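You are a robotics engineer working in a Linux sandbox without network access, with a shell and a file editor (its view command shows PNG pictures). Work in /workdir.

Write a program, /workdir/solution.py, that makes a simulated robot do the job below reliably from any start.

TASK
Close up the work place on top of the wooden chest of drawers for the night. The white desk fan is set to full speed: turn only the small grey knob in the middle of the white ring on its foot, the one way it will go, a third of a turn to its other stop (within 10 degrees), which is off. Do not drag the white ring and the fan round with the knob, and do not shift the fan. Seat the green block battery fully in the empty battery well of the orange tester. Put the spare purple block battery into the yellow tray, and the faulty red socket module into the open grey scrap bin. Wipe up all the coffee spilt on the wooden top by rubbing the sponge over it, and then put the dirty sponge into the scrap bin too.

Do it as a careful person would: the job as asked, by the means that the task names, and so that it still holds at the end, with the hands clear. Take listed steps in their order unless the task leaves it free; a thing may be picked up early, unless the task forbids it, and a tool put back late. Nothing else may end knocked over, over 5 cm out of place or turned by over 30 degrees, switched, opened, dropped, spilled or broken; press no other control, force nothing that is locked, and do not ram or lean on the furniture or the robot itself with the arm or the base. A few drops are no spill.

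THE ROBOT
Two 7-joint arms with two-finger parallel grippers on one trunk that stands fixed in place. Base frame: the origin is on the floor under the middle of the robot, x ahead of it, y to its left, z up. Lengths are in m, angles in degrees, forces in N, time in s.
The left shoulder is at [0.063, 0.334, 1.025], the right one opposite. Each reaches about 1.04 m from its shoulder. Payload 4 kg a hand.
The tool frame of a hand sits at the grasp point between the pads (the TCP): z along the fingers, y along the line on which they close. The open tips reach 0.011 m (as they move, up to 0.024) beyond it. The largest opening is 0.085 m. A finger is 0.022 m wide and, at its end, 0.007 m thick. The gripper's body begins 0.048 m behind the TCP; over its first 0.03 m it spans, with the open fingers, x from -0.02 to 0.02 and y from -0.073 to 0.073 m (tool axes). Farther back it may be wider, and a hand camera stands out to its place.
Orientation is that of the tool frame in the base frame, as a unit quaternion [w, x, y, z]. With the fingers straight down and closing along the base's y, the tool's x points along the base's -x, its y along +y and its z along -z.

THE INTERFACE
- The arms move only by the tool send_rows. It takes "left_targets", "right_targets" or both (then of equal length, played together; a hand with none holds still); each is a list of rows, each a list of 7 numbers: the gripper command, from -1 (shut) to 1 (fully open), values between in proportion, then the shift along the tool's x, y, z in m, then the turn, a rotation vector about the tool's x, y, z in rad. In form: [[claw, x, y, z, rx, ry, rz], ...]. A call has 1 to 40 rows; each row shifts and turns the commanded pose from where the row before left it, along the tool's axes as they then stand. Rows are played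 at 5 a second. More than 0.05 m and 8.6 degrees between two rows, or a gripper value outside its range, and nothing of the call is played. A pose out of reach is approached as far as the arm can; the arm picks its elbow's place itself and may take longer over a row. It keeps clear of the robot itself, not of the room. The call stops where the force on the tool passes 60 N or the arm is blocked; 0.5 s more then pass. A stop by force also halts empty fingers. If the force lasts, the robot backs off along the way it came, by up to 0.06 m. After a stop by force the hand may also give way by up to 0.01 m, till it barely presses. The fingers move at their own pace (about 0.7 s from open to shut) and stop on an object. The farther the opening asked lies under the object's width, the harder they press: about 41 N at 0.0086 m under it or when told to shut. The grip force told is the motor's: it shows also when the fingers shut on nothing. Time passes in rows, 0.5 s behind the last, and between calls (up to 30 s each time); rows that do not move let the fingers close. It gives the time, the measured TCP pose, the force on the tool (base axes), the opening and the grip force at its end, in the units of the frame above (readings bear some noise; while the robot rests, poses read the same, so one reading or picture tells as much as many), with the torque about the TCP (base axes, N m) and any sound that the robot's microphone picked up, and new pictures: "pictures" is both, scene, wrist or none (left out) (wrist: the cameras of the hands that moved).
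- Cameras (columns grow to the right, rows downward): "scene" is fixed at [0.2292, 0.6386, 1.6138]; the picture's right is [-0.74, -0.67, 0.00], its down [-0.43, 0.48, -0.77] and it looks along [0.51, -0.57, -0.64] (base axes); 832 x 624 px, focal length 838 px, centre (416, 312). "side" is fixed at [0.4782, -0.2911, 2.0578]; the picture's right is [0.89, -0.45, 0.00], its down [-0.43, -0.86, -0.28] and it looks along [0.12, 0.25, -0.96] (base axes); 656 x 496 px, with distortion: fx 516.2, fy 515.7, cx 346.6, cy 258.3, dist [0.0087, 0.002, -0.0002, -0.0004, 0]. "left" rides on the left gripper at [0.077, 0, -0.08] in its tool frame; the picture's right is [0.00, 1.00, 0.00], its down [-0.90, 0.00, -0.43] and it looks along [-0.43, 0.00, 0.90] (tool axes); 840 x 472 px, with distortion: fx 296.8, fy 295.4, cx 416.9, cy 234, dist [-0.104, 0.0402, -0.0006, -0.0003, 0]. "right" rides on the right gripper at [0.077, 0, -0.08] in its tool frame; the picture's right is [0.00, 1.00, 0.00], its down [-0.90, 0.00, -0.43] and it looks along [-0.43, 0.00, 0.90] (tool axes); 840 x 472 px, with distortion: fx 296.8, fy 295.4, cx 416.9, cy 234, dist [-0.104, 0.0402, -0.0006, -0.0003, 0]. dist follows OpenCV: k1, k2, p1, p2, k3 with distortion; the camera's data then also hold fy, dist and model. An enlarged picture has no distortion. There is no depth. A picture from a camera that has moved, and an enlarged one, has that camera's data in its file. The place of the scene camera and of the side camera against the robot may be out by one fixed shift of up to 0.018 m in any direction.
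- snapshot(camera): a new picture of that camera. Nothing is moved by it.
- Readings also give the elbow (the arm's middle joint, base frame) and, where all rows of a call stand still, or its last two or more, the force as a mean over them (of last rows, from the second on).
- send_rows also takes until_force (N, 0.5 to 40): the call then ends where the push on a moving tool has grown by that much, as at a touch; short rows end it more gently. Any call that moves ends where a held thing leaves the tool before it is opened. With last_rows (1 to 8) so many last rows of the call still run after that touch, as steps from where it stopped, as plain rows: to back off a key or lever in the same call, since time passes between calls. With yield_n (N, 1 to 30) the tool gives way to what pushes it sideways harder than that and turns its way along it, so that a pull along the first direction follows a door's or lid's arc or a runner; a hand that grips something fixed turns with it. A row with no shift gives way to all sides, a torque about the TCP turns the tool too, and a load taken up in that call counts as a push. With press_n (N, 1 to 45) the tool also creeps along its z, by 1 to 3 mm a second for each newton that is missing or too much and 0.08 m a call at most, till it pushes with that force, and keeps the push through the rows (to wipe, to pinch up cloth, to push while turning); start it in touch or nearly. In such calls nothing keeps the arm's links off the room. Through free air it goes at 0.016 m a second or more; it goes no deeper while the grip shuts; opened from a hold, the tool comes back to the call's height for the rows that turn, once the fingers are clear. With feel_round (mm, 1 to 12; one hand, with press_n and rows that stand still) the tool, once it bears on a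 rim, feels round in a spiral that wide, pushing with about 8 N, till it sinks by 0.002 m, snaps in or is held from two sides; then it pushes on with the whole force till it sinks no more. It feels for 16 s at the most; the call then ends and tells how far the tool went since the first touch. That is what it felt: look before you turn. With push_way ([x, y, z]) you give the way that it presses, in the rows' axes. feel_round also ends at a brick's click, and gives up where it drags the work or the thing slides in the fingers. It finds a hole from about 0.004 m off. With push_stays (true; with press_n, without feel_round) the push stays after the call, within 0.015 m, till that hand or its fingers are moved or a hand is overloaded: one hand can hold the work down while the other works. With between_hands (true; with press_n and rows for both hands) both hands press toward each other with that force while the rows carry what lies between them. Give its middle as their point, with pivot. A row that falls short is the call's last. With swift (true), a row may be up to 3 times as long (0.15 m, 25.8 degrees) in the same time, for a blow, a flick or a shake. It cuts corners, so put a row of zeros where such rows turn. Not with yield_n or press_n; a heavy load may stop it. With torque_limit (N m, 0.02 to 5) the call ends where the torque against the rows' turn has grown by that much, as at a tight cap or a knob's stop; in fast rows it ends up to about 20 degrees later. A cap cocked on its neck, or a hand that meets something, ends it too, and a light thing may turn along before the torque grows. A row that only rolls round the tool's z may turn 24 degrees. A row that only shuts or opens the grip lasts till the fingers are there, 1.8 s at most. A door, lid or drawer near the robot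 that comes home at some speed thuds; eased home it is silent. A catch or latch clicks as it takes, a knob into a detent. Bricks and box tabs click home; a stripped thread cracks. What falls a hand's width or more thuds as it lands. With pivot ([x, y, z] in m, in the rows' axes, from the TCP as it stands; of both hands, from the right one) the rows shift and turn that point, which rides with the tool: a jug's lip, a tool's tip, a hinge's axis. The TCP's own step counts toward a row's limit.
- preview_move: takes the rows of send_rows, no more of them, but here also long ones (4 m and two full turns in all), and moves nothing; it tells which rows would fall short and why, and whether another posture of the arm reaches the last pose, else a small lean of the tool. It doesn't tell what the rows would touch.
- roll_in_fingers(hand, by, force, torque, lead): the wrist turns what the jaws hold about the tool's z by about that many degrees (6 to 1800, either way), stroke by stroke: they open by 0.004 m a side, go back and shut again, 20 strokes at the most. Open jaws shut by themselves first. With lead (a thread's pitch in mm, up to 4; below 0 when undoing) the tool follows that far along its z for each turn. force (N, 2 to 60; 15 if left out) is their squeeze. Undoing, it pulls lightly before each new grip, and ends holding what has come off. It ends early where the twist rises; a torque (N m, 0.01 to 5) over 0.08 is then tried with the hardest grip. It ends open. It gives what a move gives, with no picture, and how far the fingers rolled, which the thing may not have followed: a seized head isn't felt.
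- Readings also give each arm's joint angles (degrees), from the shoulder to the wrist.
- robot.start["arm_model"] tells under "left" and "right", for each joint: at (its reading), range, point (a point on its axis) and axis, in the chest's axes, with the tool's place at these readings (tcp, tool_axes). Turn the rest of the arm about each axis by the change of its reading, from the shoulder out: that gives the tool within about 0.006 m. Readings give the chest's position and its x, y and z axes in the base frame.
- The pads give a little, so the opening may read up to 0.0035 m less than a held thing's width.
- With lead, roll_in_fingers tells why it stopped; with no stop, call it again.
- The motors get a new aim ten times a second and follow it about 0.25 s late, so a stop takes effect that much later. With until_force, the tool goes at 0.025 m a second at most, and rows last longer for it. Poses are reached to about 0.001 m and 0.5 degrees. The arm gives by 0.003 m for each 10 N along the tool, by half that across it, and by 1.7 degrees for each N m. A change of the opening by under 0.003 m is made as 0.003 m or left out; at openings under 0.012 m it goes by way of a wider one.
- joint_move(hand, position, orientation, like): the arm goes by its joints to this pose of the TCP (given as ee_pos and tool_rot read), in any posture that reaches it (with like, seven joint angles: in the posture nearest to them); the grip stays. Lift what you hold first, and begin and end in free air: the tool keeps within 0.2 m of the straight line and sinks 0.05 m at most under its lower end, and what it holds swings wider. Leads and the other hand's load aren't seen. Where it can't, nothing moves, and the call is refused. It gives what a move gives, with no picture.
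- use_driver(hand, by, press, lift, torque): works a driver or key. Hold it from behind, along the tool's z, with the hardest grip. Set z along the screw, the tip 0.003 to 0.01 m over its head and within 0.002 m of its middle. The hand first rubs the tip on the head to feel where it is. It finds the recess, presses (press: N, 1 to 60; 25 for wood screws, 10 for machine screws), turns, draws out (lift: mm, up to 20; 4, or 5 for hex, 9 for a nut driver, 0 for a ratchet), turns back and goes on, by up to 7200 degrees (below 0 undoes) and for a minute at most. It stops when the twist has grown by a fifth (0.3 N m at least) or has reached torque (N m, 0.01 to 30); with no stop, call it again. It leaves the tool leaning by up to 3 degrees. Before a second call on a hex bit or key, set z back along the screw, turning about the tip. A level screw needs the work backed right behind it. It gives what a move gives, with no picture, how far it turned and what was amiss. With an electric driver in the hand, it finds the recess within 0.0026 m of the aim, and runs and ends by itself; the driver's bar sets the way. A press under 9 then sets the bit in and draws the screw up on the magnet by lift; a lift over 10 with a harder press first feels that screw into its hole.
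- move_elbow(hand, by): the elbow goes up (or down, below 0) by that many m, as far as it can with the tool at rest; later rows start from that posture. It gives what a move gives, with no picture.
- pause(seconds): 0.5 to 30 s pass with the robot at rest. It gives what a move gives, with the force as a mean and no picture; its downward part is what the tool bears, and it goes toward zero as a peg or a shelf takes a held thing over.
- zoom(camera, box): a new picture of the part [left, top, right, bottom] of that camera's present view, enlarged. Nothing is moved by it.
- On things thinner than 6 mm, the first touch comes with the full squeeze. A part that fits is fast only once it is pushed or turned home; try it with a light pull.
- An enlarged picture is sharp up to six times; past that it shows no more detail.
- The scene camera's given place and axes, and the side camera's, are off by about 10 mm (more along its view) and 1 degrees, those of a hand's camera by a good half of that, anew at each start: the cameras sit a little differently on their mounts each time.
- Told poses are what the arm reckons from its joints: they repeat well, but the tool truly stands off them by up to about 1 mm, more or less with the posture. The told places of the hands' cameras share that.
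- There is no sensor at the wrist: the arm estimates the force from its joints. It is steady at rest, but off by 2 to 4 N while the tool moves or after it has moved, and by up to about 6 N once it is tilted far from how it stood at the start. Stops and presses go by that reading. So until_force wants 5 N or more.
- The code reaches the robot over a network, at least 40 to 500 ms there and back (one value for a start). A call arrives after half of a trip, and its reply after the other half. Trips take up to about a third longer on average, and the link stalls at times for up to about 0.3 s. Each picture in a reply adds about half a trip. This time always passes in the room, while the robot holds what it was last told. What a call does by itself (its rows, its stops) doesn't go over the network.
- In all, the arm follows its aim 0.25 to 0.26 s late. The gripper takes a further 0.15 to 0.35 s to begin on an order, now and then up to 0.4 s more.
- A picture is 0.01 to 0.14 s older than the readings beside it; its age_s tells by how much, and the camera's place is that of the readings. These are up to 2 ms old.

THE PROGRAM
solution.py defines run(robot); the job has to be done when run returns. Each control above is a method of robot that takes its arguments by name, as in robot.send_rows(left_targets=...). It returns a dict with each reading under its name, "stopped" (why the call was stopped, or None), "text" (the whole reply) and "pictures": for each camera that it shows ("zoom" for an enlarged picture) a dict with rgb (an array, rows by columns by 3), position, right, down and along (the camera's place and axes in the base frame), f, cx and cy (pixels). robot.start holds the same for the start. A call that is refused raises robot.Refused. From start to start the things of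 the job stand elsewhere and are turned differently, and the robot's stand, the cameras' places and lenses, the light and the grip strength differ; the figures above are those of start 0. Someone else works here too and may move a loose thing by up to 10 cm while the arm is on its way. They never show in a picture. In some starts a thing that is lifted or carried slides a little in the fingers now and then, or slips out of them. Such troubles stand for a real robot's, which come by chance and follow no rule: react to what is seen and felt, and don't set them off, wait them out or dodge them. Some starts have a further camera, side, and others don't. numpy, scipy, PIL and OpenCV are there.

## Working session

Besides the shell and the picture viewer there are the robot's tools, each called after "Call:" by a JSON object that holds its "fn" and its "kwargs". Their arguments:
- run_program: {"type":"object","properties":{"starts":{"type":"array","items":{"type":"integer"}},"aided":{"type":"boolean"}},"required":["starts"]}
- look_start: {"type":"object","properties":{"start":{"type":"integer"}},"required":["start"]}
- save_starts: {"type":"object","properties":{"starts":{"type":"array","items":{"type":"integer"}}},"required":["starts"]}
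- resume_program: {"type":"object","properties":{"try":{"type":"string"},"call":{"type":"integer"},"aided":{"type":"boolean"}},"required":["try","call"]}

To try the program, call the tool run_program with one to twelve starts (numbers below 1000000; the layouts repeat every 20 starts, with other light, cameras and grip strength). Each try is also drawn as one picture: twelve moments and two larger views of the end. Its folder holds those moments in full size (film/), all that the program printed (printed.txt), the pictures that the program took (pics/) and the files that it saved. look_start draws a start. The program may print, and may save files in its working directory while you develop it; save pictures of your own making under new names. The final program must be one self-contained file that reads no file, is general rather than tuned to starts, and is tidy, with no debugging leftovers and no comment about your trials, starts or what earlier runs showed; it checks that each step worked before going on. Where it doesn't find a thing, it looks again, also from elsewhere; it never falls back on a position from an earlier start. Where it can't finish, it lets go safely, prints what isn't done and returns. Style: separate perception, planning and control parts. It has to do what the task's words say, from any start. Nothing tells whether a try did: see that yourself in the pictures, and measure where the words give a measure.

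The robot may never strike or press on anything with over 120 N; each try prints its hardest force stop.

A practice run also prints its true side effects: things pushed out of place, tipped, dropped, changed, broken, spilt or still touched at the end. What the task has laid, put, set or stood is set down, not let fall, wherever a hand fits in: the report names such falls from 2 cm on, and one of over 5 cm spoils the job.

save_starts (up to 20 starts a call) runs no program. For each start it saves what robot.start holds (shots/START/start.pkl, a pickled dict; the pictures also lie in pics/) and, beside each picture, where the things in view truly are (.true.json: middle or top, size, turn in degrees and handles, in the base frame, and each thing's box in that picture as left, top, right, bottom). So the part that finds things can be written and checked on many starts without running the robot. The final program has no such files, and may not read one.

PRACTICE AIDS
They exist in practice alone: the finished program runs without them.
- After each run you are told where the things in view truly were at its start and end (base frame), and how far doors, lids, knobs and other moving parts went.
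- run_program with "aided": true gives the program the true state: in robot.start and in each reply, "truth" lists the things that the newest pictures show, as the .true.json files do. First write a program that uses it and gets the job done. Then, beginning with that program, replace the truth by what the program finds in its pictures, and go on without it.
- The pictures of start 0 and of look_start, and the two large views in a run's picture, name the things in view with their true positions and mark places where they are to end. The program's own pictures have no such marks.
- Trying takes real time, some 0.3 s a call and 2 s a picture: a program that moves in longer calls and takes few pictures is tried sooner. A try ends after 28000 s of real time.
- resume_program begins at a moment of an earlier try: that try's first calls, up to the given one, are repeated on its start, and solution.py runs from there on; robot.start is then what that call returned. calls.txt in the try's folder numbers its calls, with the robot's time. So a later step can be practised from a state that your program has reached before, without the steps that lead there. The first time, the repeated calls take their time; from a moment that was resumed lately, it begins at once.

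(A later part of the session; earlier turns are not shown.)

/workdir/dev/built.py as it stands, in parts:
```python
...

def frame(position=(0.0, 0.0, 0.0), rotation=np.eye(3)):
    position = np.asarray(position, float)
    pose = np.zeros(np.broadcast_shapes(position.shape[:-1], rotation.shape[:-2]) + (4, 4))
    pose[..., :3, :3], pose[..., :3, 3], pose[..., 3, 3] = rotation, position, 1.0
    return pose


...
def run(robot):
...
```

Call:
{"fn": "run_program", "kwargs": {"starts": [320,321,322,323,324,325,326,327,328,329]}}

```text
start 320: the program ran to its end; ended at 350 s after 238 calls; force stops 0; side effects: none; picture: runs/049_start320/film.png
truly, at the start (base frame, m): desk fan speed dial middle [0.697, -0.413, 0.887], turned to 120.0 degrees (shut 0.0, open 120.0); block battery middle [0.578, -0.325, 0.848], turned 152.0 degrees; battery well top [0.681, -0.115, 0.86], turned 180.0 degrees; block battery middle [0.761, -0.237, 0.848], turned 14.0 degrees; parts tray middle [0.84, -0.07, 0.848], turned -90.0 degrees; socket module middle [0.596, 0.055, 0.849], turned -31.0 degrees; scrap bin middle [0.868, 0.187, 0.902], turned -162.0 degrees; sponge middle [0.671, 0.314, 0.856]; tester switch middle [0.624, -0.074, 0.881], slid to 0.0 (shut 0.0, open 0.016)
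truly, at the end (base frame, m): desk fan speed dial middle [0.697, -0.413, 0.887], turned to 0.0 degrees (shut 0.0, open 120.0); block battery middle [0.678, -0.116, 0.868], turned 180.0 degrees; battery well top [0.678, -0.116, 0.86], turned 179.0 degrees; block battery middle [0.853, -0.095, 0.85], turned 44.0 degrees; parts tray middle [0.84, -0.07, 0.848], turned -90.0 degrees; socket module middle [0.904, 0.164, 0.853], turned -29.0 degrees; scrap bin middle [0.868, 0.187, 0.902], turned -162.0 degrees; sponge middle [0.884, 0.159, 0.878]; desk fan vanes middle [0.724, -0.421, 1.105], turned to 454509.7 degrees (shut 0.0, open 180.0); kitchen scale tare button middle [0.584, 0.415, 0.859], slid to -0.0 (shut 0.0, open 0.002); desk fan middle [0.764, -0.432, 1.039], turned -105.0 degrees; kitchen scale middle [0.67, 0.47, 0.849], turned -90.0 degrees; tester switch middle [0.622, -0.074, 0.881], slid to 0.0 (shut 0.0, open 0.016); continuity tester middle [0.648, -0.091, 0.861], turned 179.0 degrees
truly, parts that move: desk fan speed dial turns from 0 (shut) to 120 (open) degrees: 120 at the start, -0 to 120 on the way, 0 at the end; tester switch slides from 0 (shut) to 16 (open) mm: 0 at the start, 0 to 0 on the way, 0 at the end; desk fan vanes turns from 0 (shut) to 180 (open) degrees: 106924 at the start, 106924 to 454510 on the way, 454510 at the end; kitchen scale tare button slides from 0 (shut) to 2 (open) mm: -0 at the start, -0 to -0 on the way, -0 at the end; top left drawer unit drawer slides from 0 (shut) to 353 (open) mm: 0 at the start, 0 to 0 on the way, 0 at the end; silver terminal screw turns from 0 (shut) to 720 (open) degrees: 0 at the start, 0 to 0 on the way, 0 at the end; brass terminal screw turns from 0 (shut) to 720 (open) degrees: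 0 at the start, 0 to 0 on the way, -0 at the end; top right drawer unit drawer slides from 0 (shut) to 353 (open) mm: 0 at the start, 0 to 0 on the way, 0 at the end

start 321: the program ran to its end; ended at 428 s after 301 calls; force stops 0; side effects: none; picture: runs/049_start321/film.png
truly, at the start (base frame, m): desk fan speed dial middle [0.697, -0.463, 0.887], turned to 120.0 degrees (shut 0.0, open 120.0); block battery middle [0.622, -0.218, 0.848], turned -5.0 degrees; battery well top [0.681, -0.165, 0.86], turned 180.0 degrees; block battery middle [0.68, -0.055, 0.848], turned 89.0 degrees; parts tray middle [0.84, -0.12, 0.848], turned -90.0 degrees; socket module middle [0.597, -0.026, 0.849], turned 168.0 degrees; scrap bin middle [0.865, 0.096, 0.902], turned 105.0 degrees; sponge middle [0.599, 0.192, 0.856]
truly, at the end (base frame, m): desk fan speed dial middle [0.697, -0.463, 0.887], turned to 0.1 degrees (shut 0.0, open 120.0); block battery middle [0.679, -0.166, 0.868], turned 179.0 degrees; battery well top [0.679, -0.166, 0.86], turned 179.0 degrees; block battery middle [0.853, -0.143, 0.85], turned 45.0 degrees; parts tray middle [0.84, -0.12, 0.848], turned -90.0 degrees; socket module middle [0.882, 0.079, 0.853], turned 154.0 degrees; scrap bin middle [0.865, 0.096, 0.902], turned 105.0 degrees; sponge middle [0.882, 0.099, 0.876]; desk fan vanes middle [0.724, -0.471, 1.105], turned to 436049.3 degrees (shut 0.0, open 180.0); kitchen scale tare button middle [0.584, 0.365, 0.859], slid to -0.0 (shut 0.0, open 0.002); kitchen scale middle [0.67, 0.42, 0.849], turned -90.0 degrees; desk fan middle [0.765, -0.482, 1.039], turned -105.0 degrees; tester switch middle [0.622, -0.124, 0.881], slid to 0.0 (shut 0.0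, open 0.016); continuity tester middle [0.648, -0.141, 0.861], turned 179.0 degrees
truly, parts that move: desk fan speed dial turns from 0 (shut) to 120 (open) degrees: 120 at the start, 0.1 to 120 on the way, 0.1 at the end; desk fan vanes turns from 0 (shut) to 180 (open) degrees: 107556 at the start, 107556 to 436049 on the way, 436049 at the end; tester switch slides from 0 (shut) to 16 (open) mm: 0 at the start, 0 to 0 on the way, 0 at the end; kitchen scale tare button slides from 0 (shut) to 2 (open) mm: -0 at the start, -0 to -0 on the way, -0 at the end; top left drawer unit drawer slides from 0 (shut) to 353 (open) mm: 0 at the start, 0 to 0 on the way, 0 at the end; brass terminal screw turns from 0 (shut) to 720 (open) degrees: 0 at the start, 0 to 0 on the way, 0 at the end; silver terminal screw turns from 0 (shut) to 720 (open) degrees: 0 at the start, 0 to 0 on the way, 0 at the end; top right drawer unit drawer slides from 0 (shut) to 353 (open) mm: 0 at the start, 0 to 0 on the way, 0 at the end

start 322: the program ran to its end; ended at 349 s after 252 calls; force stops 0; side effects: none; picture: runs/049_start322/film.png
truly, at the start (base frame, m): desk fan speed dial middle [0.747, -0.413, 0.887], turned to 120.0 degrees (shut 0.0, open 120.0); block battery middle [0.617, -0.373, 0.848], turned -159.0 degrees; battery well top [0.731, -0.115, 0.86], turned 180.0 degrees; block battery middle [0.778, -0.237, 0.848], turned -23.0 degrees; parts tray middle [0.89, -0.07, 0.848], turned -90.0 degrees; socket module middle [0.612, 0.055, 0.849], turned -114.0 degrees; scrap bin middle [0.916, 0.137, 0.902], turned 4.0 degrees; sponge middle [0.629, 0.271, 0.856]
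truly, at the end (base frame, m): desk fan speed dial middle [0.747, -0.413, 0.887], turned to 0.0 degrees (shut 0.0, open 120.0); block battery middle [0.726, -0.115, 0.868], turned -180.0 degrees; battery well top [0.727, -0.116, 0.86], turned 179.0 degrees; block battery middle [0.905, -0.092, 0.85], turned 35.0 degrees; parts tray middle [0.89, -0.07, 0.848], turned -90.0 degrees; socket module middle [0.951, 0.146, 0.854], turned 179.0 degrees; scrap bin middle [0.916, 0.137, 0.902], turned 4.0 degrees; sponge middle [0.935, 0.126, 0.882]; desk fan vanes middle [0.774, -0.421, 1.105], turned to 430715.2 degrees (shut 0.0, open 180.0); kitchen scale tare button middle [0.634, 0.415, 0.859], slid to -0.0 (shut 0.0, open 0.002); kitchen scale middle [0.72, 0.47, 0.849], turned -90.0 degrees; desk fan middle [0.815, -0.432, 1.039], turned -105.0 degrees; tester switch middle [0.67, -0.074, 0.881], slid to 0.0 (shut 0.0, open 0.016); continuity tester middle [0.696, -0.091, 0.861], turned 179.0 degrees
truly, parts that move: desk fan speed dial turns from 0 (shut) to 120 (open) degrees: 120 at the start, -0 to 120 on the way, 0 at the end; desk fan vanes turns from 0 (shut) to 180 (open) degrees: 107640 at the start, 107640 to 430715 on the way, 430715 at the end; tester switch slides from 0 (shut) to 16 (open) mm: 0 at the start, 0 to 0 on the way, 0 at the end; kitchen scale tare button slides from 0 (shut) to 2 (open) mm: -0 at the start, -0 to -0 on the way, -0 at the end; top left drawer unit drawer slides from 0 (shut) to 353 (open) mm: 0 at the start, 0 to 0 on the way, 0 at the end; silver terminal screw turns from 0 (shut) to 720 (open) degrees: 0 at the start, 0 to 0 on the way, 0 at the end; brass terminal screw turns from 0 (shut) to 720 (open) degrees: 0 at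 the start, 0 to 0 on the way, 0 at the end; top right drawer unit drawer slides from 0 (shut) to 353 (open) mm: 0 at the start, 0 to 0 on the way, 0 at the end

start 323: the program ran to its end; ended at 434 s after 285 calls; force stops 0; side effects: none; picture: runs/049_start323/film.png
truly, at the start (base frame, m): desk fan speed dial middle [0.697, -0.413, 0.887], turned to 120.0 degrees (shut 0.0, open 120.0); block battery middle [0.581, -0.347, 0.848], turned 107.0 degrees; battery well top [0.681, -0.115, 0.86], turned 180.0 degrees; block battery middle [0.735, -0.219, 0.848], turned -91.0 degrees; parts tray middle [0.84, -0.07, 0.848], turned -90.0 degrees; socket module middle [0.795, -0.21, 0.849], turned -90.0 degrees; scrap bin middle [0.917, 0.126, 0.902], turned 179.0 degrees; sponge middle [0.685, 0.247, 0.856]; desk fan vanes middle [0.725, -0.421, 1.105], turned to 47554.1 degrees (shut 0.0, open 180.0); tester switch middle [0.624, -0.074, 0.881], slid to 0.0 (shut 0.0, open 0.016); continuity tester middle [0.65, -0.09, 0.861], turned 180.0 degrees
truly, at the end (base frame, m): desk fan speed dial middle [0.697, -0.413, 0.887], turned to 0.0 degrees (shut 0.0, open 120.0); block battery middle [0.678, -0.114, 0.868], turned 179.0 degrees; battery well top [0.678, -0.115, 0.86], turned 179.0 degrees; block battery middle [0.858, -0.057, 0.85], turned -76.0 degrees; parts tray middle [0.84, -0.07, 0.848], turned -90.0 degrees; socket module middle [0.961, 0.112, 0.853], turned 171.0 degrees; scrap bin middle [0.917, 0.126, 0.902], turned 179.0 degrees; sponge middle [0.936, 0.144, 0.872]; desk fan vanes middle [0.725, -0.42, 1.105], turned to 440949.9 degrees (shut 0.0, open 180.0); kitchen scale tare button middle [0.584, 0.415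, 0.859], slid to -0.0 (shut 0.0, open 0.002); desk fan middle [0.765, -0.431, 1.039], turned -105.0 degrees; kitchen scale middle [0.67, 0.47, 0.849], turned -90.0 degrees; tester switch middle [0.622, -0.074, 0.881], slid to 0.0 (shut 0.0, open 0.016); continuity tester middle [0.647, -0.09, 0.861], turned 179.0 degrees
truly, parts that move: desk fan speed dial turns from 0 (shut) to 120 (open) degrees: 120 at the start, -0 to 120 on the way, 0 at the end; desk fan vanes turns from 0 (shut) to 180 (open) degrees: 47554.1 at the start, 47554.1 to 440950 on the way, 440950 at the end; tester switch slides from 0 (shut) to 16 (open) mm: 0 at the start, 0 to 0 on the way, 0 at the end; kitchen scale tare button slides from 0 (shut) to 2 (open) mm: -0 at the start, -0 to -0 on the way, -0 at the end; top left drawer unit drawer slides from 0 (shut) to 353 (open) mm: 0 at the start, 0 to 0 on the way, 0 at the end; top right drawer unit drawer slides from 0 (shut) to 353 (open) mm: 0 at the start, 0 to 0 on the way, 0 at the end; brass terminal screw turns from 0 (shut) to 720 (open) degrees: 0 at the start, 0 to 0 on the way, -0 at the end; silver terminal screw turns from 0 (shut) to 720 (open) degrees: 0 at the start, 0 to 0 on the way, 0 at the end

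start 324: the program ran to its end; ended at 397 s after 257 calls; force stops 0; side effects: none; picture: runs/049_start324/film.png
truly, at the start (base frame, m): desk fan speed dial middle [0.697, -0.413, 0.887], turned to 120.0 degrees (shut 0.0, open 120.0); block battery middle [0.582, -0.229, 0.848], turned 175.0 degrees; battery well top [0.681, -0.115, 0.86], turned 180.0 degrees; block battery middle [0.661, -0.205, 0.848], turned 170.0 degrees; parts tray middle [0.84, -0.07, 0.848], turned -90.0 degrees; socket module middle [0.68, 0.028, 0.849], turned -158.0 degrees; scrap bin middle [0.865, 0.145, 0.902], turned -98.0 degrees; sponge middle [0.58, 0.284, 0.856]
truly, at the end (base frame, m): desk fan speed dial middle [0.697, -0.413, 0.887], turned to 0.2 degrees (shut 0.0, open 120.0); block battery middle [0.678, -0.116, 0.868], turned 179.0 degrees; battery well top [0.679, -0.116, 0.86], turned 179.0 degrees; block battery middle [0.828, -0.099, 0.85], turned 155.0 degrees; parts tray middle [0.84, -0.07, 0.848], turned -90.0 degrees; socket module middle [0.875, 0.114, 0.853], turned 138.0 degrees; scrap bin middle [0.865, 0.145, 0.902], turned -98.0 degrees; sponge middle [0.893, 0.137, 0.873]; desk fan vanes middle [0.724, -0.42, 1.105], turned to 475841.6 degrees (shut 0.0, open 180.0); kitchen scale tare button middle [0.584, 0.415, 0.859], slid to -0.0 (shut 0.0, open 0.002); desk fan middle [0.765, -0.431, 1.039], turned -105.0 degrees; kitchen scale middle [0.67, 0.47, 0.849], turned -90.0 degrees; tester switch middle [0.622, -0.074, 0.881], slid to 0.0 (shut 0.0, open 0.016); continuity tester middle [0.648, -0.09, 0.861], turned 179.0 degrees
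truly, parts that move: desk fan speed dial turns from 0 (shut) to 120 (open) degrees: 120 at the start, 0.2 to 120 on the way, 0.2 at the end; desk fan vanes turns from 0 (shut) to 180 (open) degrees: 109324 at the start, 109324 to 475842 on the way, 475842 at the end; tester switch slides from 0 (shut) to 16 (open) mm: 0 at the start, 0 to 0 on the way, 0 at the end; kitchen scale tare button slides from 0 (shut) to 2 (open) mm: -0 at the start, -0 to -0 on the way, -0 at the end; top left drawer unit drawer slides from 0 (shut) to 353 (open) mm: 0 at the start, 0 to 0 on the way, 0 at the end; brass terminal screw turns from 0 (shut) to 720 (open) degrees: 0 at the start, 0 to 0 on the way, 0 at the end; silver terminal screw turns from 0 (shut) to 720 (open) degrees: 0 at the start, 0 to 0 on the way, 0 at the end; top right drawer unit drawer slides from 0 (shut) to 353 (open) mm: 0 at the start, 0 to 0 on the way, 0 at the end

start 325: the program ran to its end; ended at 375 s after 268 calls; force stops 0; side effects: none; picture: runs/049_start325/film.png
truly, at the start (base frame, m): desk fan speed dial middle [0.697, -0.363, 0.887], turned to 120.0 degrees (shut 0.0, open 120.0); block battery middle [0.589, -0.164, 0.848], turned -137.0 degrees; battery well top [0.681, -0.065, 0.86], turned 180.0 degrees; block battery middle [0.588, -0.263, 0.848], turned 76.0 degrees; parts tray middle [0.84, -0.02, 0.848], turned -90.0 degrees; socket module middle [0.622, 0.082, 0.849], turned -177.0 degrees; scrap bin middle [0.85, 0.251, 0.902], turned -25.0 degrees; sponge middle [0.661, 0.304, 0.856]; tester switch middle [0.624, -0.024, 0.881], slid to 0.0 (shut 0.0, open 0.016); continuity tester middle [0.65, -0.04, 0.861], turned 180.0 degrees; kitchen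 scale tare button middle [0.584, 0.465, 0.859], slid to -0.0 (shut 0.0, open 0.002)
truly, at the end (base frame, m): desk fan speed dial middle [0.697, -0.363, 0.887], turned to 0.0 degrees (shut 0.0, open 120.0); block battery middle [0.677, -0.065, 0.868], turned 179.0 degrees; battery well top [0.677, -0.066, 0.86], turned 179.0 degrees; block battery middle [0.851, -0.045, 0.85], turned -134.0 degrees; parts tray middle [0.84, -0.02, 0.848], turned -90.0 degrees; socket module middle [0.864, 0.246, 0.853], turned -156.0 degrees; scrap bin middle [0.85, 0.251, 0.902], turned -25.0 degrees; sponge middle [0.859, 0.251, 0.879]; desk fan vanes middle [0.724, -0.371, 1.105], turned to 449274.7 degrees (shut 0.0, open 180.0); kitchen scale tare button middle [0.584, 0.465, 0.859], slid to -0.0 (shut 0.0, open 0.002); desk fan middle [0.765, -0.382, 1.039], turned -105.0 degrees; kitchen scale middle [0.67, 0.52, 0.849], turned -90.0 degrees
truly, parts that move: desk fan speed dial turns from 0 (shut) to 120 (open) degrees: 120 at the start, -0 to 120 on the way, 0 at the end; tester switch slides from 0 (shut) to 16 (open) mm: 0 at the start, 0 to 0 on the way, 0 at the end; kitchen scale tare button slides from 0 (shut) to 2 (open) mm: -0 at the start, -0 to -0 on the way, -0 at the end; desk fan vanes turns from 0 (shut) to 180 (open) degrees: 109956 at the start, 109956 to 449275 on the way, 449275 at the end; brass terminal screw turns from 0 (shut) to 720 (open) degrees: 0 at the start, 0 to 0 on the way, 0 at the end; silver terminal screw turns from 0 (shut) to 720 (open) degrees: 0 at the start, 0 to 0 on the way, 0 at the end; top right drawer unit drawer slides from 0 (shut) to 353 (open) mm: 0 at the start, 0 to 0 on the way, 0 at the end; top left drawer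 unit drawer slides from 0 (shut) to 353 (open) mm: 0 at the start, 0 to 0 on the way, 0 at the end

start 326: the program ran to its end; ended at 404 s after 281 calls; force stops 0; side effects: none; picture: runs/049_start326/film.png
truly, at the start (base frame, m): desk fan speed dial middle [0.747, -0.413, 0.887], turned to 120.0 degrees (shut 0.0, open 120.0); block battery middle [0.615, -0.35, 0.848], turned 5.0 degrees; battery well top [0.731, -0.115, 0.86], turned 180.0 degrees; block battery middle [0.609, -0.237, 0.848], turned -55.0 degrees; parts tray middle [0.89, -0.07, 0.848], turned -90.0 degrees; socket module middle [0.758, -0.201, 0.849], turned 77.0 degrees; scrap bin middle [0.956, 0.163, 0.902], turned 177.0 degrees; sponge middle [0.664, 0.292, 0.856]; tester switch middle [0.674, -0.074, 0.881], slid to 0.0 (shut 0.0, open 0.016)
truly, at the end (base frame, m): desk fan speed dial middle [0.747, -0.413, 0.887], turned to 0.0 degrees (shut 0.0, open 120.0); block battery middle [0.729, -0.116, 0.868], turned -180.0 degrees; battery well top [0.729, -0.116, 0.86], turned 179.0 degrees; block battery middle [0.904, -0.094, 0.85], turned 35.0 degrees; parts tray middle [0.89, -0.07, 0.848], turned -90.0 degrees; socket module middle [0.899, 0.162, 0.866], turned -39.0 degrees; scrap bin middle [0.956, 0.163, 0.902], turned 177.0 degrees; sponge middle [0.952, 0.167, 0.891]; desk fan vanes middle [0.774, -0.421, 1.105], turned to 429186.4 degrees (shut 0.0, open 180.0); kitchen scale tare button middle [0.634, 0.415, 0.859], slid to -0.0 (shut 0.0, open 0.002); kitchen scale middle [0.72, 0.47, 0.849], turned -90.0 degrees; desk fan middle [0.815, -0.432, 1.039], turned -105.0 degrees; tester switch middle [0.673, -0.074, 0.881], slid to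 0.0 (shut 0.0, open 0.016)
truly, parts that move: desk fan speed dial turns from 0 (shut) to 120 (open) degrees: 120 at the start, -0 to 120 on the way, 0 at the end; tester switch slides from 0 (shut) to 16 (open) mm: 0 at the start, 0 to 0 on the way, 0 at the end; desk fan vanes turns from 0 (shut) to 180 (open) degrees: 106587 at the start, 106587 to 429186 on the way, 429186 at the end; kitchen scale tare button slides from 0 (shut) to 2 (open) mm: -0 at the start, -0 to -0 on the way, -0 at the end; top left drawer unit drawer slides from 0 (shut) to 353 (open) mm: 0 at the start, 0 to 0 on the way, 0 at the end; top right drawer unit drawer slides from 0 (shut) to 353 (open) mm: 0 at the start, 0 to 0 on the way, 0 at the end; silver terminal screw turns from 0 (shut) to 720 (open) degrees: 0 at the start, 0 to 0 on the way, 0 at the end; brass terminal screw turns from 0 (shut) to 720 (open) degrees: 0 at the start, 0 to 0 on the way, 0 at the end

start 327: the program ran to its end; ended at 520 s after 386 calls; force stops 0; side effects: none; picture: runs/049_start327/film.png
truly, at the start (base frame, m): desk fan speed dial middle [0.697, -0.413, 0.887], turned to 120.0 degrees (shut 0.0, open 120.0); block battery middle [0.727, -0.006, 0.848], turned 6.0 degrees; battery well top [0.681, -0.115, 0.86], turned 180.0 degrees; block battery middle [0.799, -0.232, 0.848], turned -121.0 degrees; parts tray middle [0.84, -0.07, 0.848], turned -90.0 degrees; socket module middle [0.658, -0.004, 0.849], turned 32.0 degrees; scrap bin middle [0.903, 0.165, 0.902], turned -170.0 degrees; sponge middle [0.629, 0.306, 0.856]; tester switch middle [0.624, -0.074, 0.881], slid to 0.0 (shut 0.0, open 0.016)
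truly, at the end (base frame, m): desk fan speed dial middle [0.697, -0.413, 0.887], turned to 0.0 degrees (shut 0.0, open 120.0); block battery middle [0.677, -0.116, 0.868], turned 180.0 degrees; battery well top [0.678, -0.116, 0.86], turned 179.0 degrees; block battery middle [0.858, -0.076, 0.85], turned -91.0 degrees; parts tray middle [0.84, -0.07, 0.848], turned -90.0 degrees; socket module middle [0.89, 0.176, 0.855], turned 92.0 degrees; scrap bin middle [0.903, 0.165, 0.902], turned -170.0 degrees; sponge middle [0.902, 0.128, 0.872]; desk fan vanes middle [0.724, -0.421, 1.105], turned to 458597.5 degrees (shut 0.0, open 180.0); kitchen scale tare button middle [0.584, 0.415, 0.859], slid to -0.0 (shut 0.0, open 0.002); desk fan middle [0.764, -0.432, 1.039], turned -105.0 degrees; kitchen scale middle [0.67, 0.47, 0.849], turned -90.0 degrees; tester switch middle [0.622, -0.074, 0.881], slid to 0.0 (shut 0.0, open 0.016); continuity tester middle [0.647, -0.09, 0.861], turned 179.0 degrees
truly, parts that move: desk fan speed dial turns from 0 (shut) to 120 (open) degrees: 120 at the start, -0 to 120 on the way, 0 at the end; tester switch slides from 0 (shut) to 16 (open) mm: 0 at the start, 0 to 0 on the way, 0 at the end; desk fan vanes turns from 0 (shut) to 180 (open) degrees: 109156 at the start, 109156 to 458598 on the way, 458598 at the end; kitchen scale tare button slides from 0 (shut) to 2 (open) mm: -0 at the start, -0 to -0 on the way, -0 at the end; top left drawer unit drawer slides from 0 (shut) to 353 (open) mm: 0 at the start, 0 to 0 on the way, 0 at the end; brass terminal screw turns from 0 (shut) to 720 (open) degrees: 0 at the start, 0 to 0 on the way, 0 at the end; silver terminal screw turns from 0 (shut) to 720 (open) degrees: 0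 at the start, 0 to 0 on the way, 0 at the end; top right drawer unit drawer slides from 0 (shut) to 353 (open) mm: 0 at the start, 0 to 0 on the way, 0 at the end

start 328: the program ran to its end; ended at 387 s after 267 calls; force stops 0; side effects: none; picture: runs/049_start328/film.png
truly, at the start (base frame, m): desk fan speed dial middle [0.697, -0.413, 0.887], turned to 120.0 degrees (shut 0.0, open 120.0); block battery middle [0.656, -0.235, 0.848], turned -16.0 degrees; battery well top [0.681, -0.115, 0.86], turned 180.0 degrees; block battery middle [0.783, -0.223, 0.848], turned 128.0 degrees; parts tray middle [0.84, -0.07, 0.848], turned -90.0 degrees; socket module middle [0.743, -0.136, 0.849], turned 81.0 degrees; scrap bin middle [0.868, 0.157, 0.902], turned -81.0 degrees; sponge middle [0.619, 0.32, 0.856]; desk fan vanes middle [0.725, -0.42, 1.105], turned to 48144.2 degrees (shut 0.0, open 180.0); tester switch middle [0.624, -0.074, 0.881], slid to 0.0 (shut 0.0, open 0.016); continuity tester middle [0.65, -0.09, 0.861], turned 180.0 degrees; kitchen scale tare button middle [0.584, 0.415, 0.859], slid to -0.0 (shut 0.0, open 0.002)
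truly, at the end (base frame, m): desk fan speed dial middle [0.697, -0.413, 0.887], turned to 0.0 degrees (shut 0.0, open 120.0); block battery middle [0.678, -0.116, 0.868], turned 179.0 degrees; battery well top [0.678, -0.116, 0.86], turned 179.0 degrees; block battery middle [0.854, -0.094, 0.85], turned -157.0 degrees; parts tray middle [0.84, -0.07, 0.848], turned -90.0 degrees; socket module middle [0.89, 0.139, 0.853], turned 52.0 degrees; scrap bin middle [0.868, 0.157, 0.902], turned -81.0 degrees; sponge middle [0.882, 0.162, 0.875]; desk fan vanes middle [0.725, -0.42, 1.105], turned to 424116.4 degrees (shut 0.0, open 180.0); kitchen scale tare button middle [0.584, 0.415, 0.859], slid to -0.0 (shut 0.0, open 0.002); desk fan middle [0.765, -0.431, 1.039], turned -105.0 degrees; kitchen scale middle [0.67, 0.47, 0.849], turned -90.0 degrees; tester switch middle [0.622, -0.074, 0.881], slid to 0.0 (shut 0.0, open 0.016); continuity tester middle [0.648, -0.09, 0.861], turned 179.0 degrees
truly, parts that move: desk fan speed dial turns from 0 (shut) to 120 (open) degrees: 120 at the start, -0 to 120 on the way, 0 at the end; desk fan vanes turns from 0 (shut) to 180 (open) degrees: 48144.2 at the start, 48144.2 to 424116 on the way, 424116 at the end; tester switch slides from 0 (shut) to 16 (open) mm: 0 at the start, 0 to 0 on the way, 0 at the end; kitchen scale tare button slides from 0 (shut) to 2 (open) mm: -0 at the start, -0 to -0 on the way, -0 at the end; top left drawer unit drawer slides from 0 (shut) to 353 (open) mm: 0 at the start, 0 to 0 on the way, 0 at the end; brass terminal screw turns from 0 (shut) to 720 (open) degrees: 0 at the start, 0 to 0 on the way, 0 at the end; silver terminal screw turns from 0 (shut) to 720 (open) degrees: 0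 at the start, 0 to 0 on the way, 0 at the end; top right drawer unit drawer slides from 0 (shut) to 353 (open) mm: 0 at the start, 0 to 0 on the way, 0 at the end

start 329: the program ran to its end; ended at 360 s after 248 calls; force stops 0; side effects: none; picture: runs/049_start329/film.png
truly, at the start (base frame, m): desk fan speed dial middle [0.697, -0.363, 0.887], turned to 120.0 degrees (shut 0.0, open 120.0); block battery middle [0.64, -0.133, 0.848], turned 117.0 degrees; battery well top [0.681, -0.065, 0.86], turned 180.0 degrees; block battery middle [0.762, -0.177, 0.848], turned 24.0 degrees; parts tray middle [0.84, -0.02, 0.848], turned -90.0 degrees; socket module middle [0.575, 0.092, 0.849], turned -80.0 degrees; scrap bin middle [0.828, 0.271, 0.902], turned -176.0 degrees; sponge middle [0.604, 0.285, 0.856]; tester switch middle [0.624, -0.024, 0.881], slid to 0.0 (shut 0.0, open 0.016)
truly, at the end (base frame, m): desk fan speed dial middle [0.697, -0.363, 0.887], turned to 0.0 degrees (shut 0.0, open 120.0); block battery middle [0.677, -0.065, 0.868], turned 179.0 degrees; battery well top [0.677, -0.066, 0.86], turned 179.0 degrees; block battery middle [0.86, -0.014, 0.85], turned 99.0 degrees; parts tray middle [0.84, -0.02, 0.848], turned -90.0 degrees; socket module middle [0.862, 0.26, 0.853], turned -42.0 degrees; scrap bin middle [0.828, 0.271, 0.902], turned -176.0 degrees; sponge middle [0.836, 0.263, 0.876]; desk fan vanes middle [0.724, -0.37, 1.105], turned to 464015.2 degrees (shut 0.0, open 180.0); kitchen scale tare button middle [0.584, 0.465, 0.859], slid to -0.0 (shut 0.0, open 0.002); desk fan middle [0.765, -0.381, 1.039], turned -105.0 degrees; kitchen scale middle [0.67, 0.52, 0.849], turned -90.0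 degrees
truly, parts that move: desk fan speed dial turns from 0 (shut) to 120 (open) degrees: 120 at the start, -0 to 120 on the way, 0 at the end; tester switch slides from 0 (shut) to 16 (open) mm: 0 at the start, 0 to 0 on the way, 0 at the end; desk fan vanes turns from 0 (shut) to 180 (open) degrees: 108861 at the start, 108861 to 464015 on the way, 464015 at the end; kitchen scale tare button slides from 0 (shut) to 2 (open) mm: -0 at the start, -0 to -0 on the way, -0 at the end; silver terminal screw turns from 0 (shut) to 720 (open) degrees: 0 at the start, 0 to 0 on the way, -0 at the end; brass terminal screw turns from 0 (shut) to 720 (open) degrees: 0 at the start, 0 to 0 on the way, 0 at the end; top left drawer unit drawer slides from 0 (shut) to 353 (open) mm: 0 at the start, 0 to 0 on the way, 0 at the end; top right drawer unit drawer slides from 0 (shut) to 353 (open) mm: 0 at the start, 0 to 0 on the way, 0 at the end
```

```bash
cd /workdir; cat dev/ends.py; wc -c runs/049_*/printed.txt; python3 dev/ends.py 049
```

```text
import sys,glob,cv2,numpy as np
ims=[]
for d in sorted(glob.glob(f'/workdir/runs/{sys.argv[1]}_*')):
    im=cv2.imread(sorted(glob.glob(d+'/film/*.png'))[-1]); h,w=im.shape[:2]
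    im=cv2.resize(im,(400,int(400*h/w)),interpolation=cv2.INTER_AREA); cv2.putText(im,d[-3:],(4,18),0,0.6,(0,0,255),2); ims.append(im)
while len(ims)%4: ims.append(ims[0]*0)
cv2.imwrite('/workdir/view/m.png',np.vstack([np.hstack(ims[i:i+4]) for i in range(0,len(ims),4)]))
0 runs/049_start320/printed.txt
0 runs/049_start321/printed.txt
0 runs/049_start322/printed.txt
0 runs/049_start323/printed.txt
0 runs/049_start324/printed.txt
0 runs/049_start325/printed.txt
0 runs/049_start326/printed.txt
0 runs/049_start327/printed.txt
0 runs/049_start328/printed.txt
0 runs/049_start329/printed.txt
0 total
```

View /workdir/view/m.png

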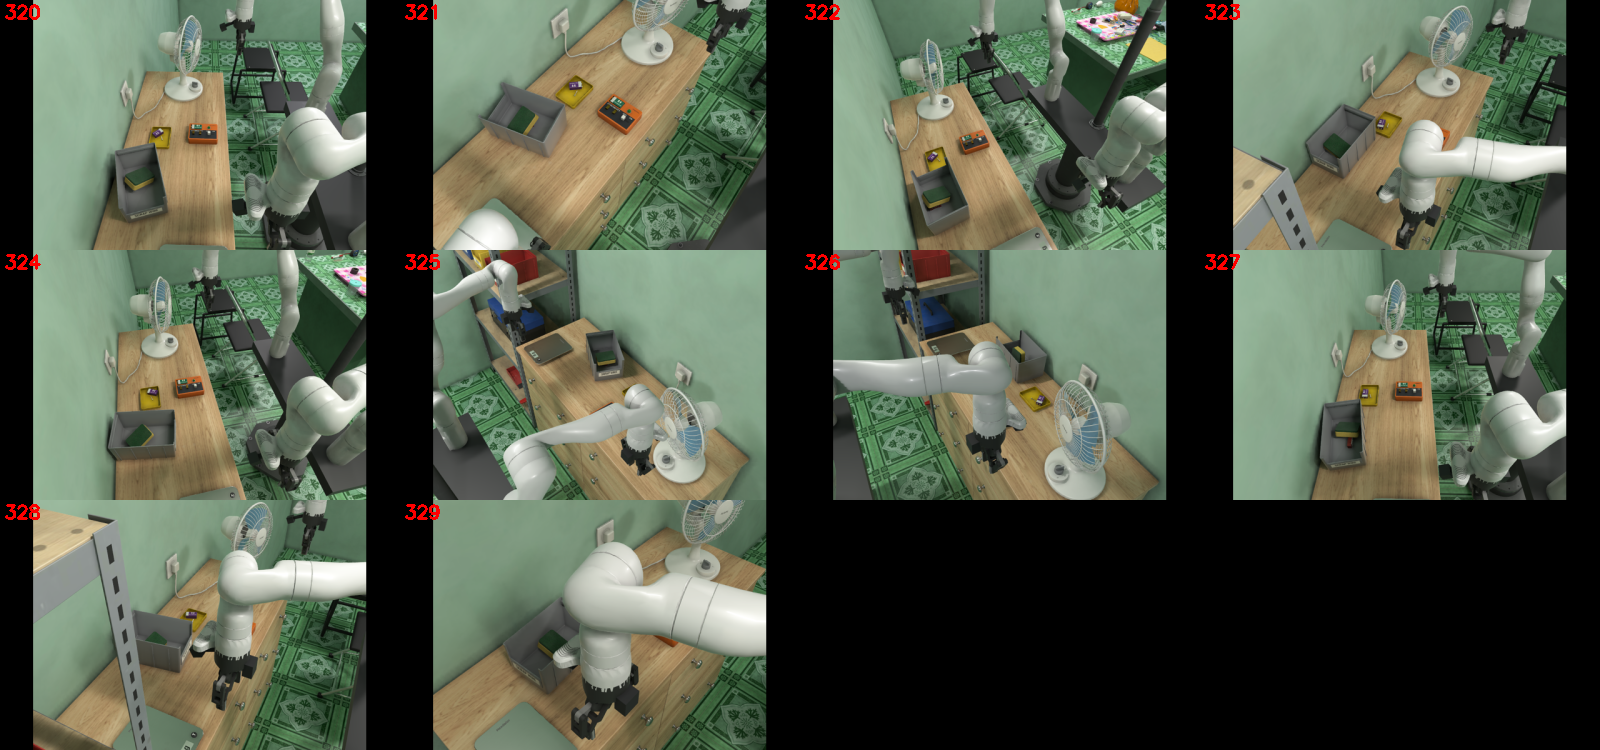

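```bash
cd /workdir; ls runs/049_start323/pics | grep png | tr '\n' ' '; cat runs/049_start323/pics/007_left.json; ls runs/049_start323/film; tail -30 runs/049_start323/calls.txt | cut -c1-140
```

```text
000_left.png 000_right.png 000_scene.png 000_side.png 008_left.png 012_left.png 017_left.png 020_left.png 026_right.png 031_right.png 035_right.png 039_right.png 049_right.png 050_zoom.png 076_right.png 077_zoom.png 085_right.png 088_right.png 090_right.png 092_right.png 093_zoom.png 099_right.png 101_zoom.png 102_right.png 103_zoom.png 115_right.png 116_zoom.png 137_right.png 139_right.png 142_right.png 148_right.png 157_right.png 163_right.png 165_right.png 167_right.png 174_right.png 187_left.png 190_left.png 192_left.png 200_left.png 207_left.png 211_left.png 213_left.png 216_left.png 253_left.png 258_left.png 264_left.png 266_left.png 268_left.png 270_left.png 274_left.png 277_left.png 279_left.png 282_left.png 285_left.png 287_left.png 289_left.png 298_left.png 301_left.png 305_left.png 312_left.png 314_left.png 316_left.png 318_left.png 320_left.png 00_0s.png
01_30s.png
02_53s.png
03_85s.png
04_107s.png
05_135s.png
06_160s.png
07_200s.png
08_235s.png
09_295s.png
10_355s.png
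11_434s.png
256 392.9 s send_rows
257 393.2 s preview_move
258 398.5 s send_rows
259 399.5 s send_rows
260 400.4 s send_rows
261 400.6 s snapshot
262 401.0 s preview_move
263 403.5 s send_rows
264 403.7 s snapshot
265 404.3 s preview_move
266 406.6 s send_rows
267 407.5 s send_rows
268 407.8 s snapshot
269 408.3 s preview_move
270 411.2 s send_rows
271 419.1 s send_rows
272 420.4 s send_rows
273 421.7 s send_rows
274 421.9 s snapshot
275 423.1 s send_rows
276 423.4 s snapshot
277 425.6 s send_rows
278 425.9 s snapshot
279 427.1 s send_rows
280 427.4 s snapshot
281 428.5 s send_rows
282 428.7 s snapshot
283 429.0 s preview_move
284 432.8 s send_rows
285 433.7 s send_rowscat: runs/049_start323/pics/007_left.json: No such file or directory
```

```bash
cd /workdir; cat runs/049_start323/pics/008_left.json | tr -d ' \n'; echo; cat > dev/spot.py <<'EOF'
"""Before/after crops of the spill site, rectified from the wrist pictures of a run."""
import sys,glob,json,cv2,numpy as np
def load(p):
    c=json.load(open(p[:-4]+'.json')); return cv2.imread(p),c
def project(c,P):
    d=P-np.array(c['position']); x,y,z=(d@np.array(c[k]) for k in('right','down','along'))
    x,y=x/np.maximum(z,1e-3),y/np.maximum(z,1e-3); r=x*x+y*y; k=c.get('dist',[0]*5); s=1+k[0]*r+k[1]*r*r
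    u=c['f']*x*s+c['cx']; v=c.get('fy',c['f'])*y*s+c['cy']; bad=(z<0.02)|(r>4)
    return np.where(bad,-9,u).astype(np.float32),np.where(bad,-9,v).astype(np.float32)
def rect(p,x0,x1,y0,y1,step):
    im,c=load(p); X,Y=np.meshgrid(np.arange(x1,x0,-step),np.arange(y1,y0,-step),indexing='ij')
    return cv2.remap(im,*project(c,np.dstack([X,Y,0*X+0.84])),cv2.INTER_LINEAR),X,Y
tiles=[]
for d in sorted(glob.glob(f'/workdir/runs/{sys.argv[1]}_*')):
    ps=[p for p in sorted(glob.glob(d+'/pics/*.png')) if p.endswith(('left.png','right.png')) and '000_' not in p]
    votes=0
    for p in ps[:8]:
        im,X,Y=rect(p,0.54,1.0,-0.3,0.42,0.002); h=cv2.cvtColor(im,cv2.COLOR_BGR2HSV).astype(float)
        wood=np.median(h[...,2][(h[...,0]>8)&(h[...,0]<22)&(h[...,1]>50)&(h[...,2]>40)])
        votes=votes+((h[...,0]>6)&(h[...,0]<20)&(h[...,1]>150)&(h[...,2]<0.72*wood)&(h[...,2]>30))
    k=np.unravel_index(cv2.GaussianBlur(votes.astype(np.float32),(0,0),10).argmax(),X.shape); cx,cy=X[k],Y[k]
    def best(cands):
        out=[]
        for p in cands:
            im=rect(p,cx-0.08,cx+0.08,cy-0.08,cy+0.08,0.0008)[0][:200,:200]; h=cv2.cvtColor(im,cv2.COLOR_BGR2HSV)[35:165,35:165]
            ok=((h[...,0]>4)&(h[...,0]<24)&(h[...,2]>35)&(h[...,1]>25)).mean()
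            out.append((ok-0.15*np.linalg.norm(np.array(load(p)[1]['position'])-(cx,cy,0.84)),p,im))
        return max(out,key=lambda o:o[0])
    for cands in (ps[:8],ps[-11:]):
        s,p,im=best(cands); im=im.copy(); cv2.putText(im,d[-3:]+' '+p.split('/')[-1][:3],(3,14),0,0.5,(255,0,0),1); tiles.append(im)
while len(tiles)%8: tiles.append(tiles[0]*0)
cv2.imwrite('/workdir/view/m.png',np.vstack([np.hstack(tiles[i:i+8]) for i in range(0,len(tiles),8)]))
EOF
python3 dev/spot.py 049
```

```text
{"position":[0.5867,0.1191,1.2481],"right":[-0.0057,-1.0,-0.0014],"down":[-0.9961,0.0058,-0.0876],"along":[0.0876,0.0009,-0.9961],"f":296.8,"cx":416.9,"cy":234.0,"fy":295.4,"dist":[-0.104,0.0402,-0.0006,-0.0003,0],"model":"radial","age_s":0.025}
```

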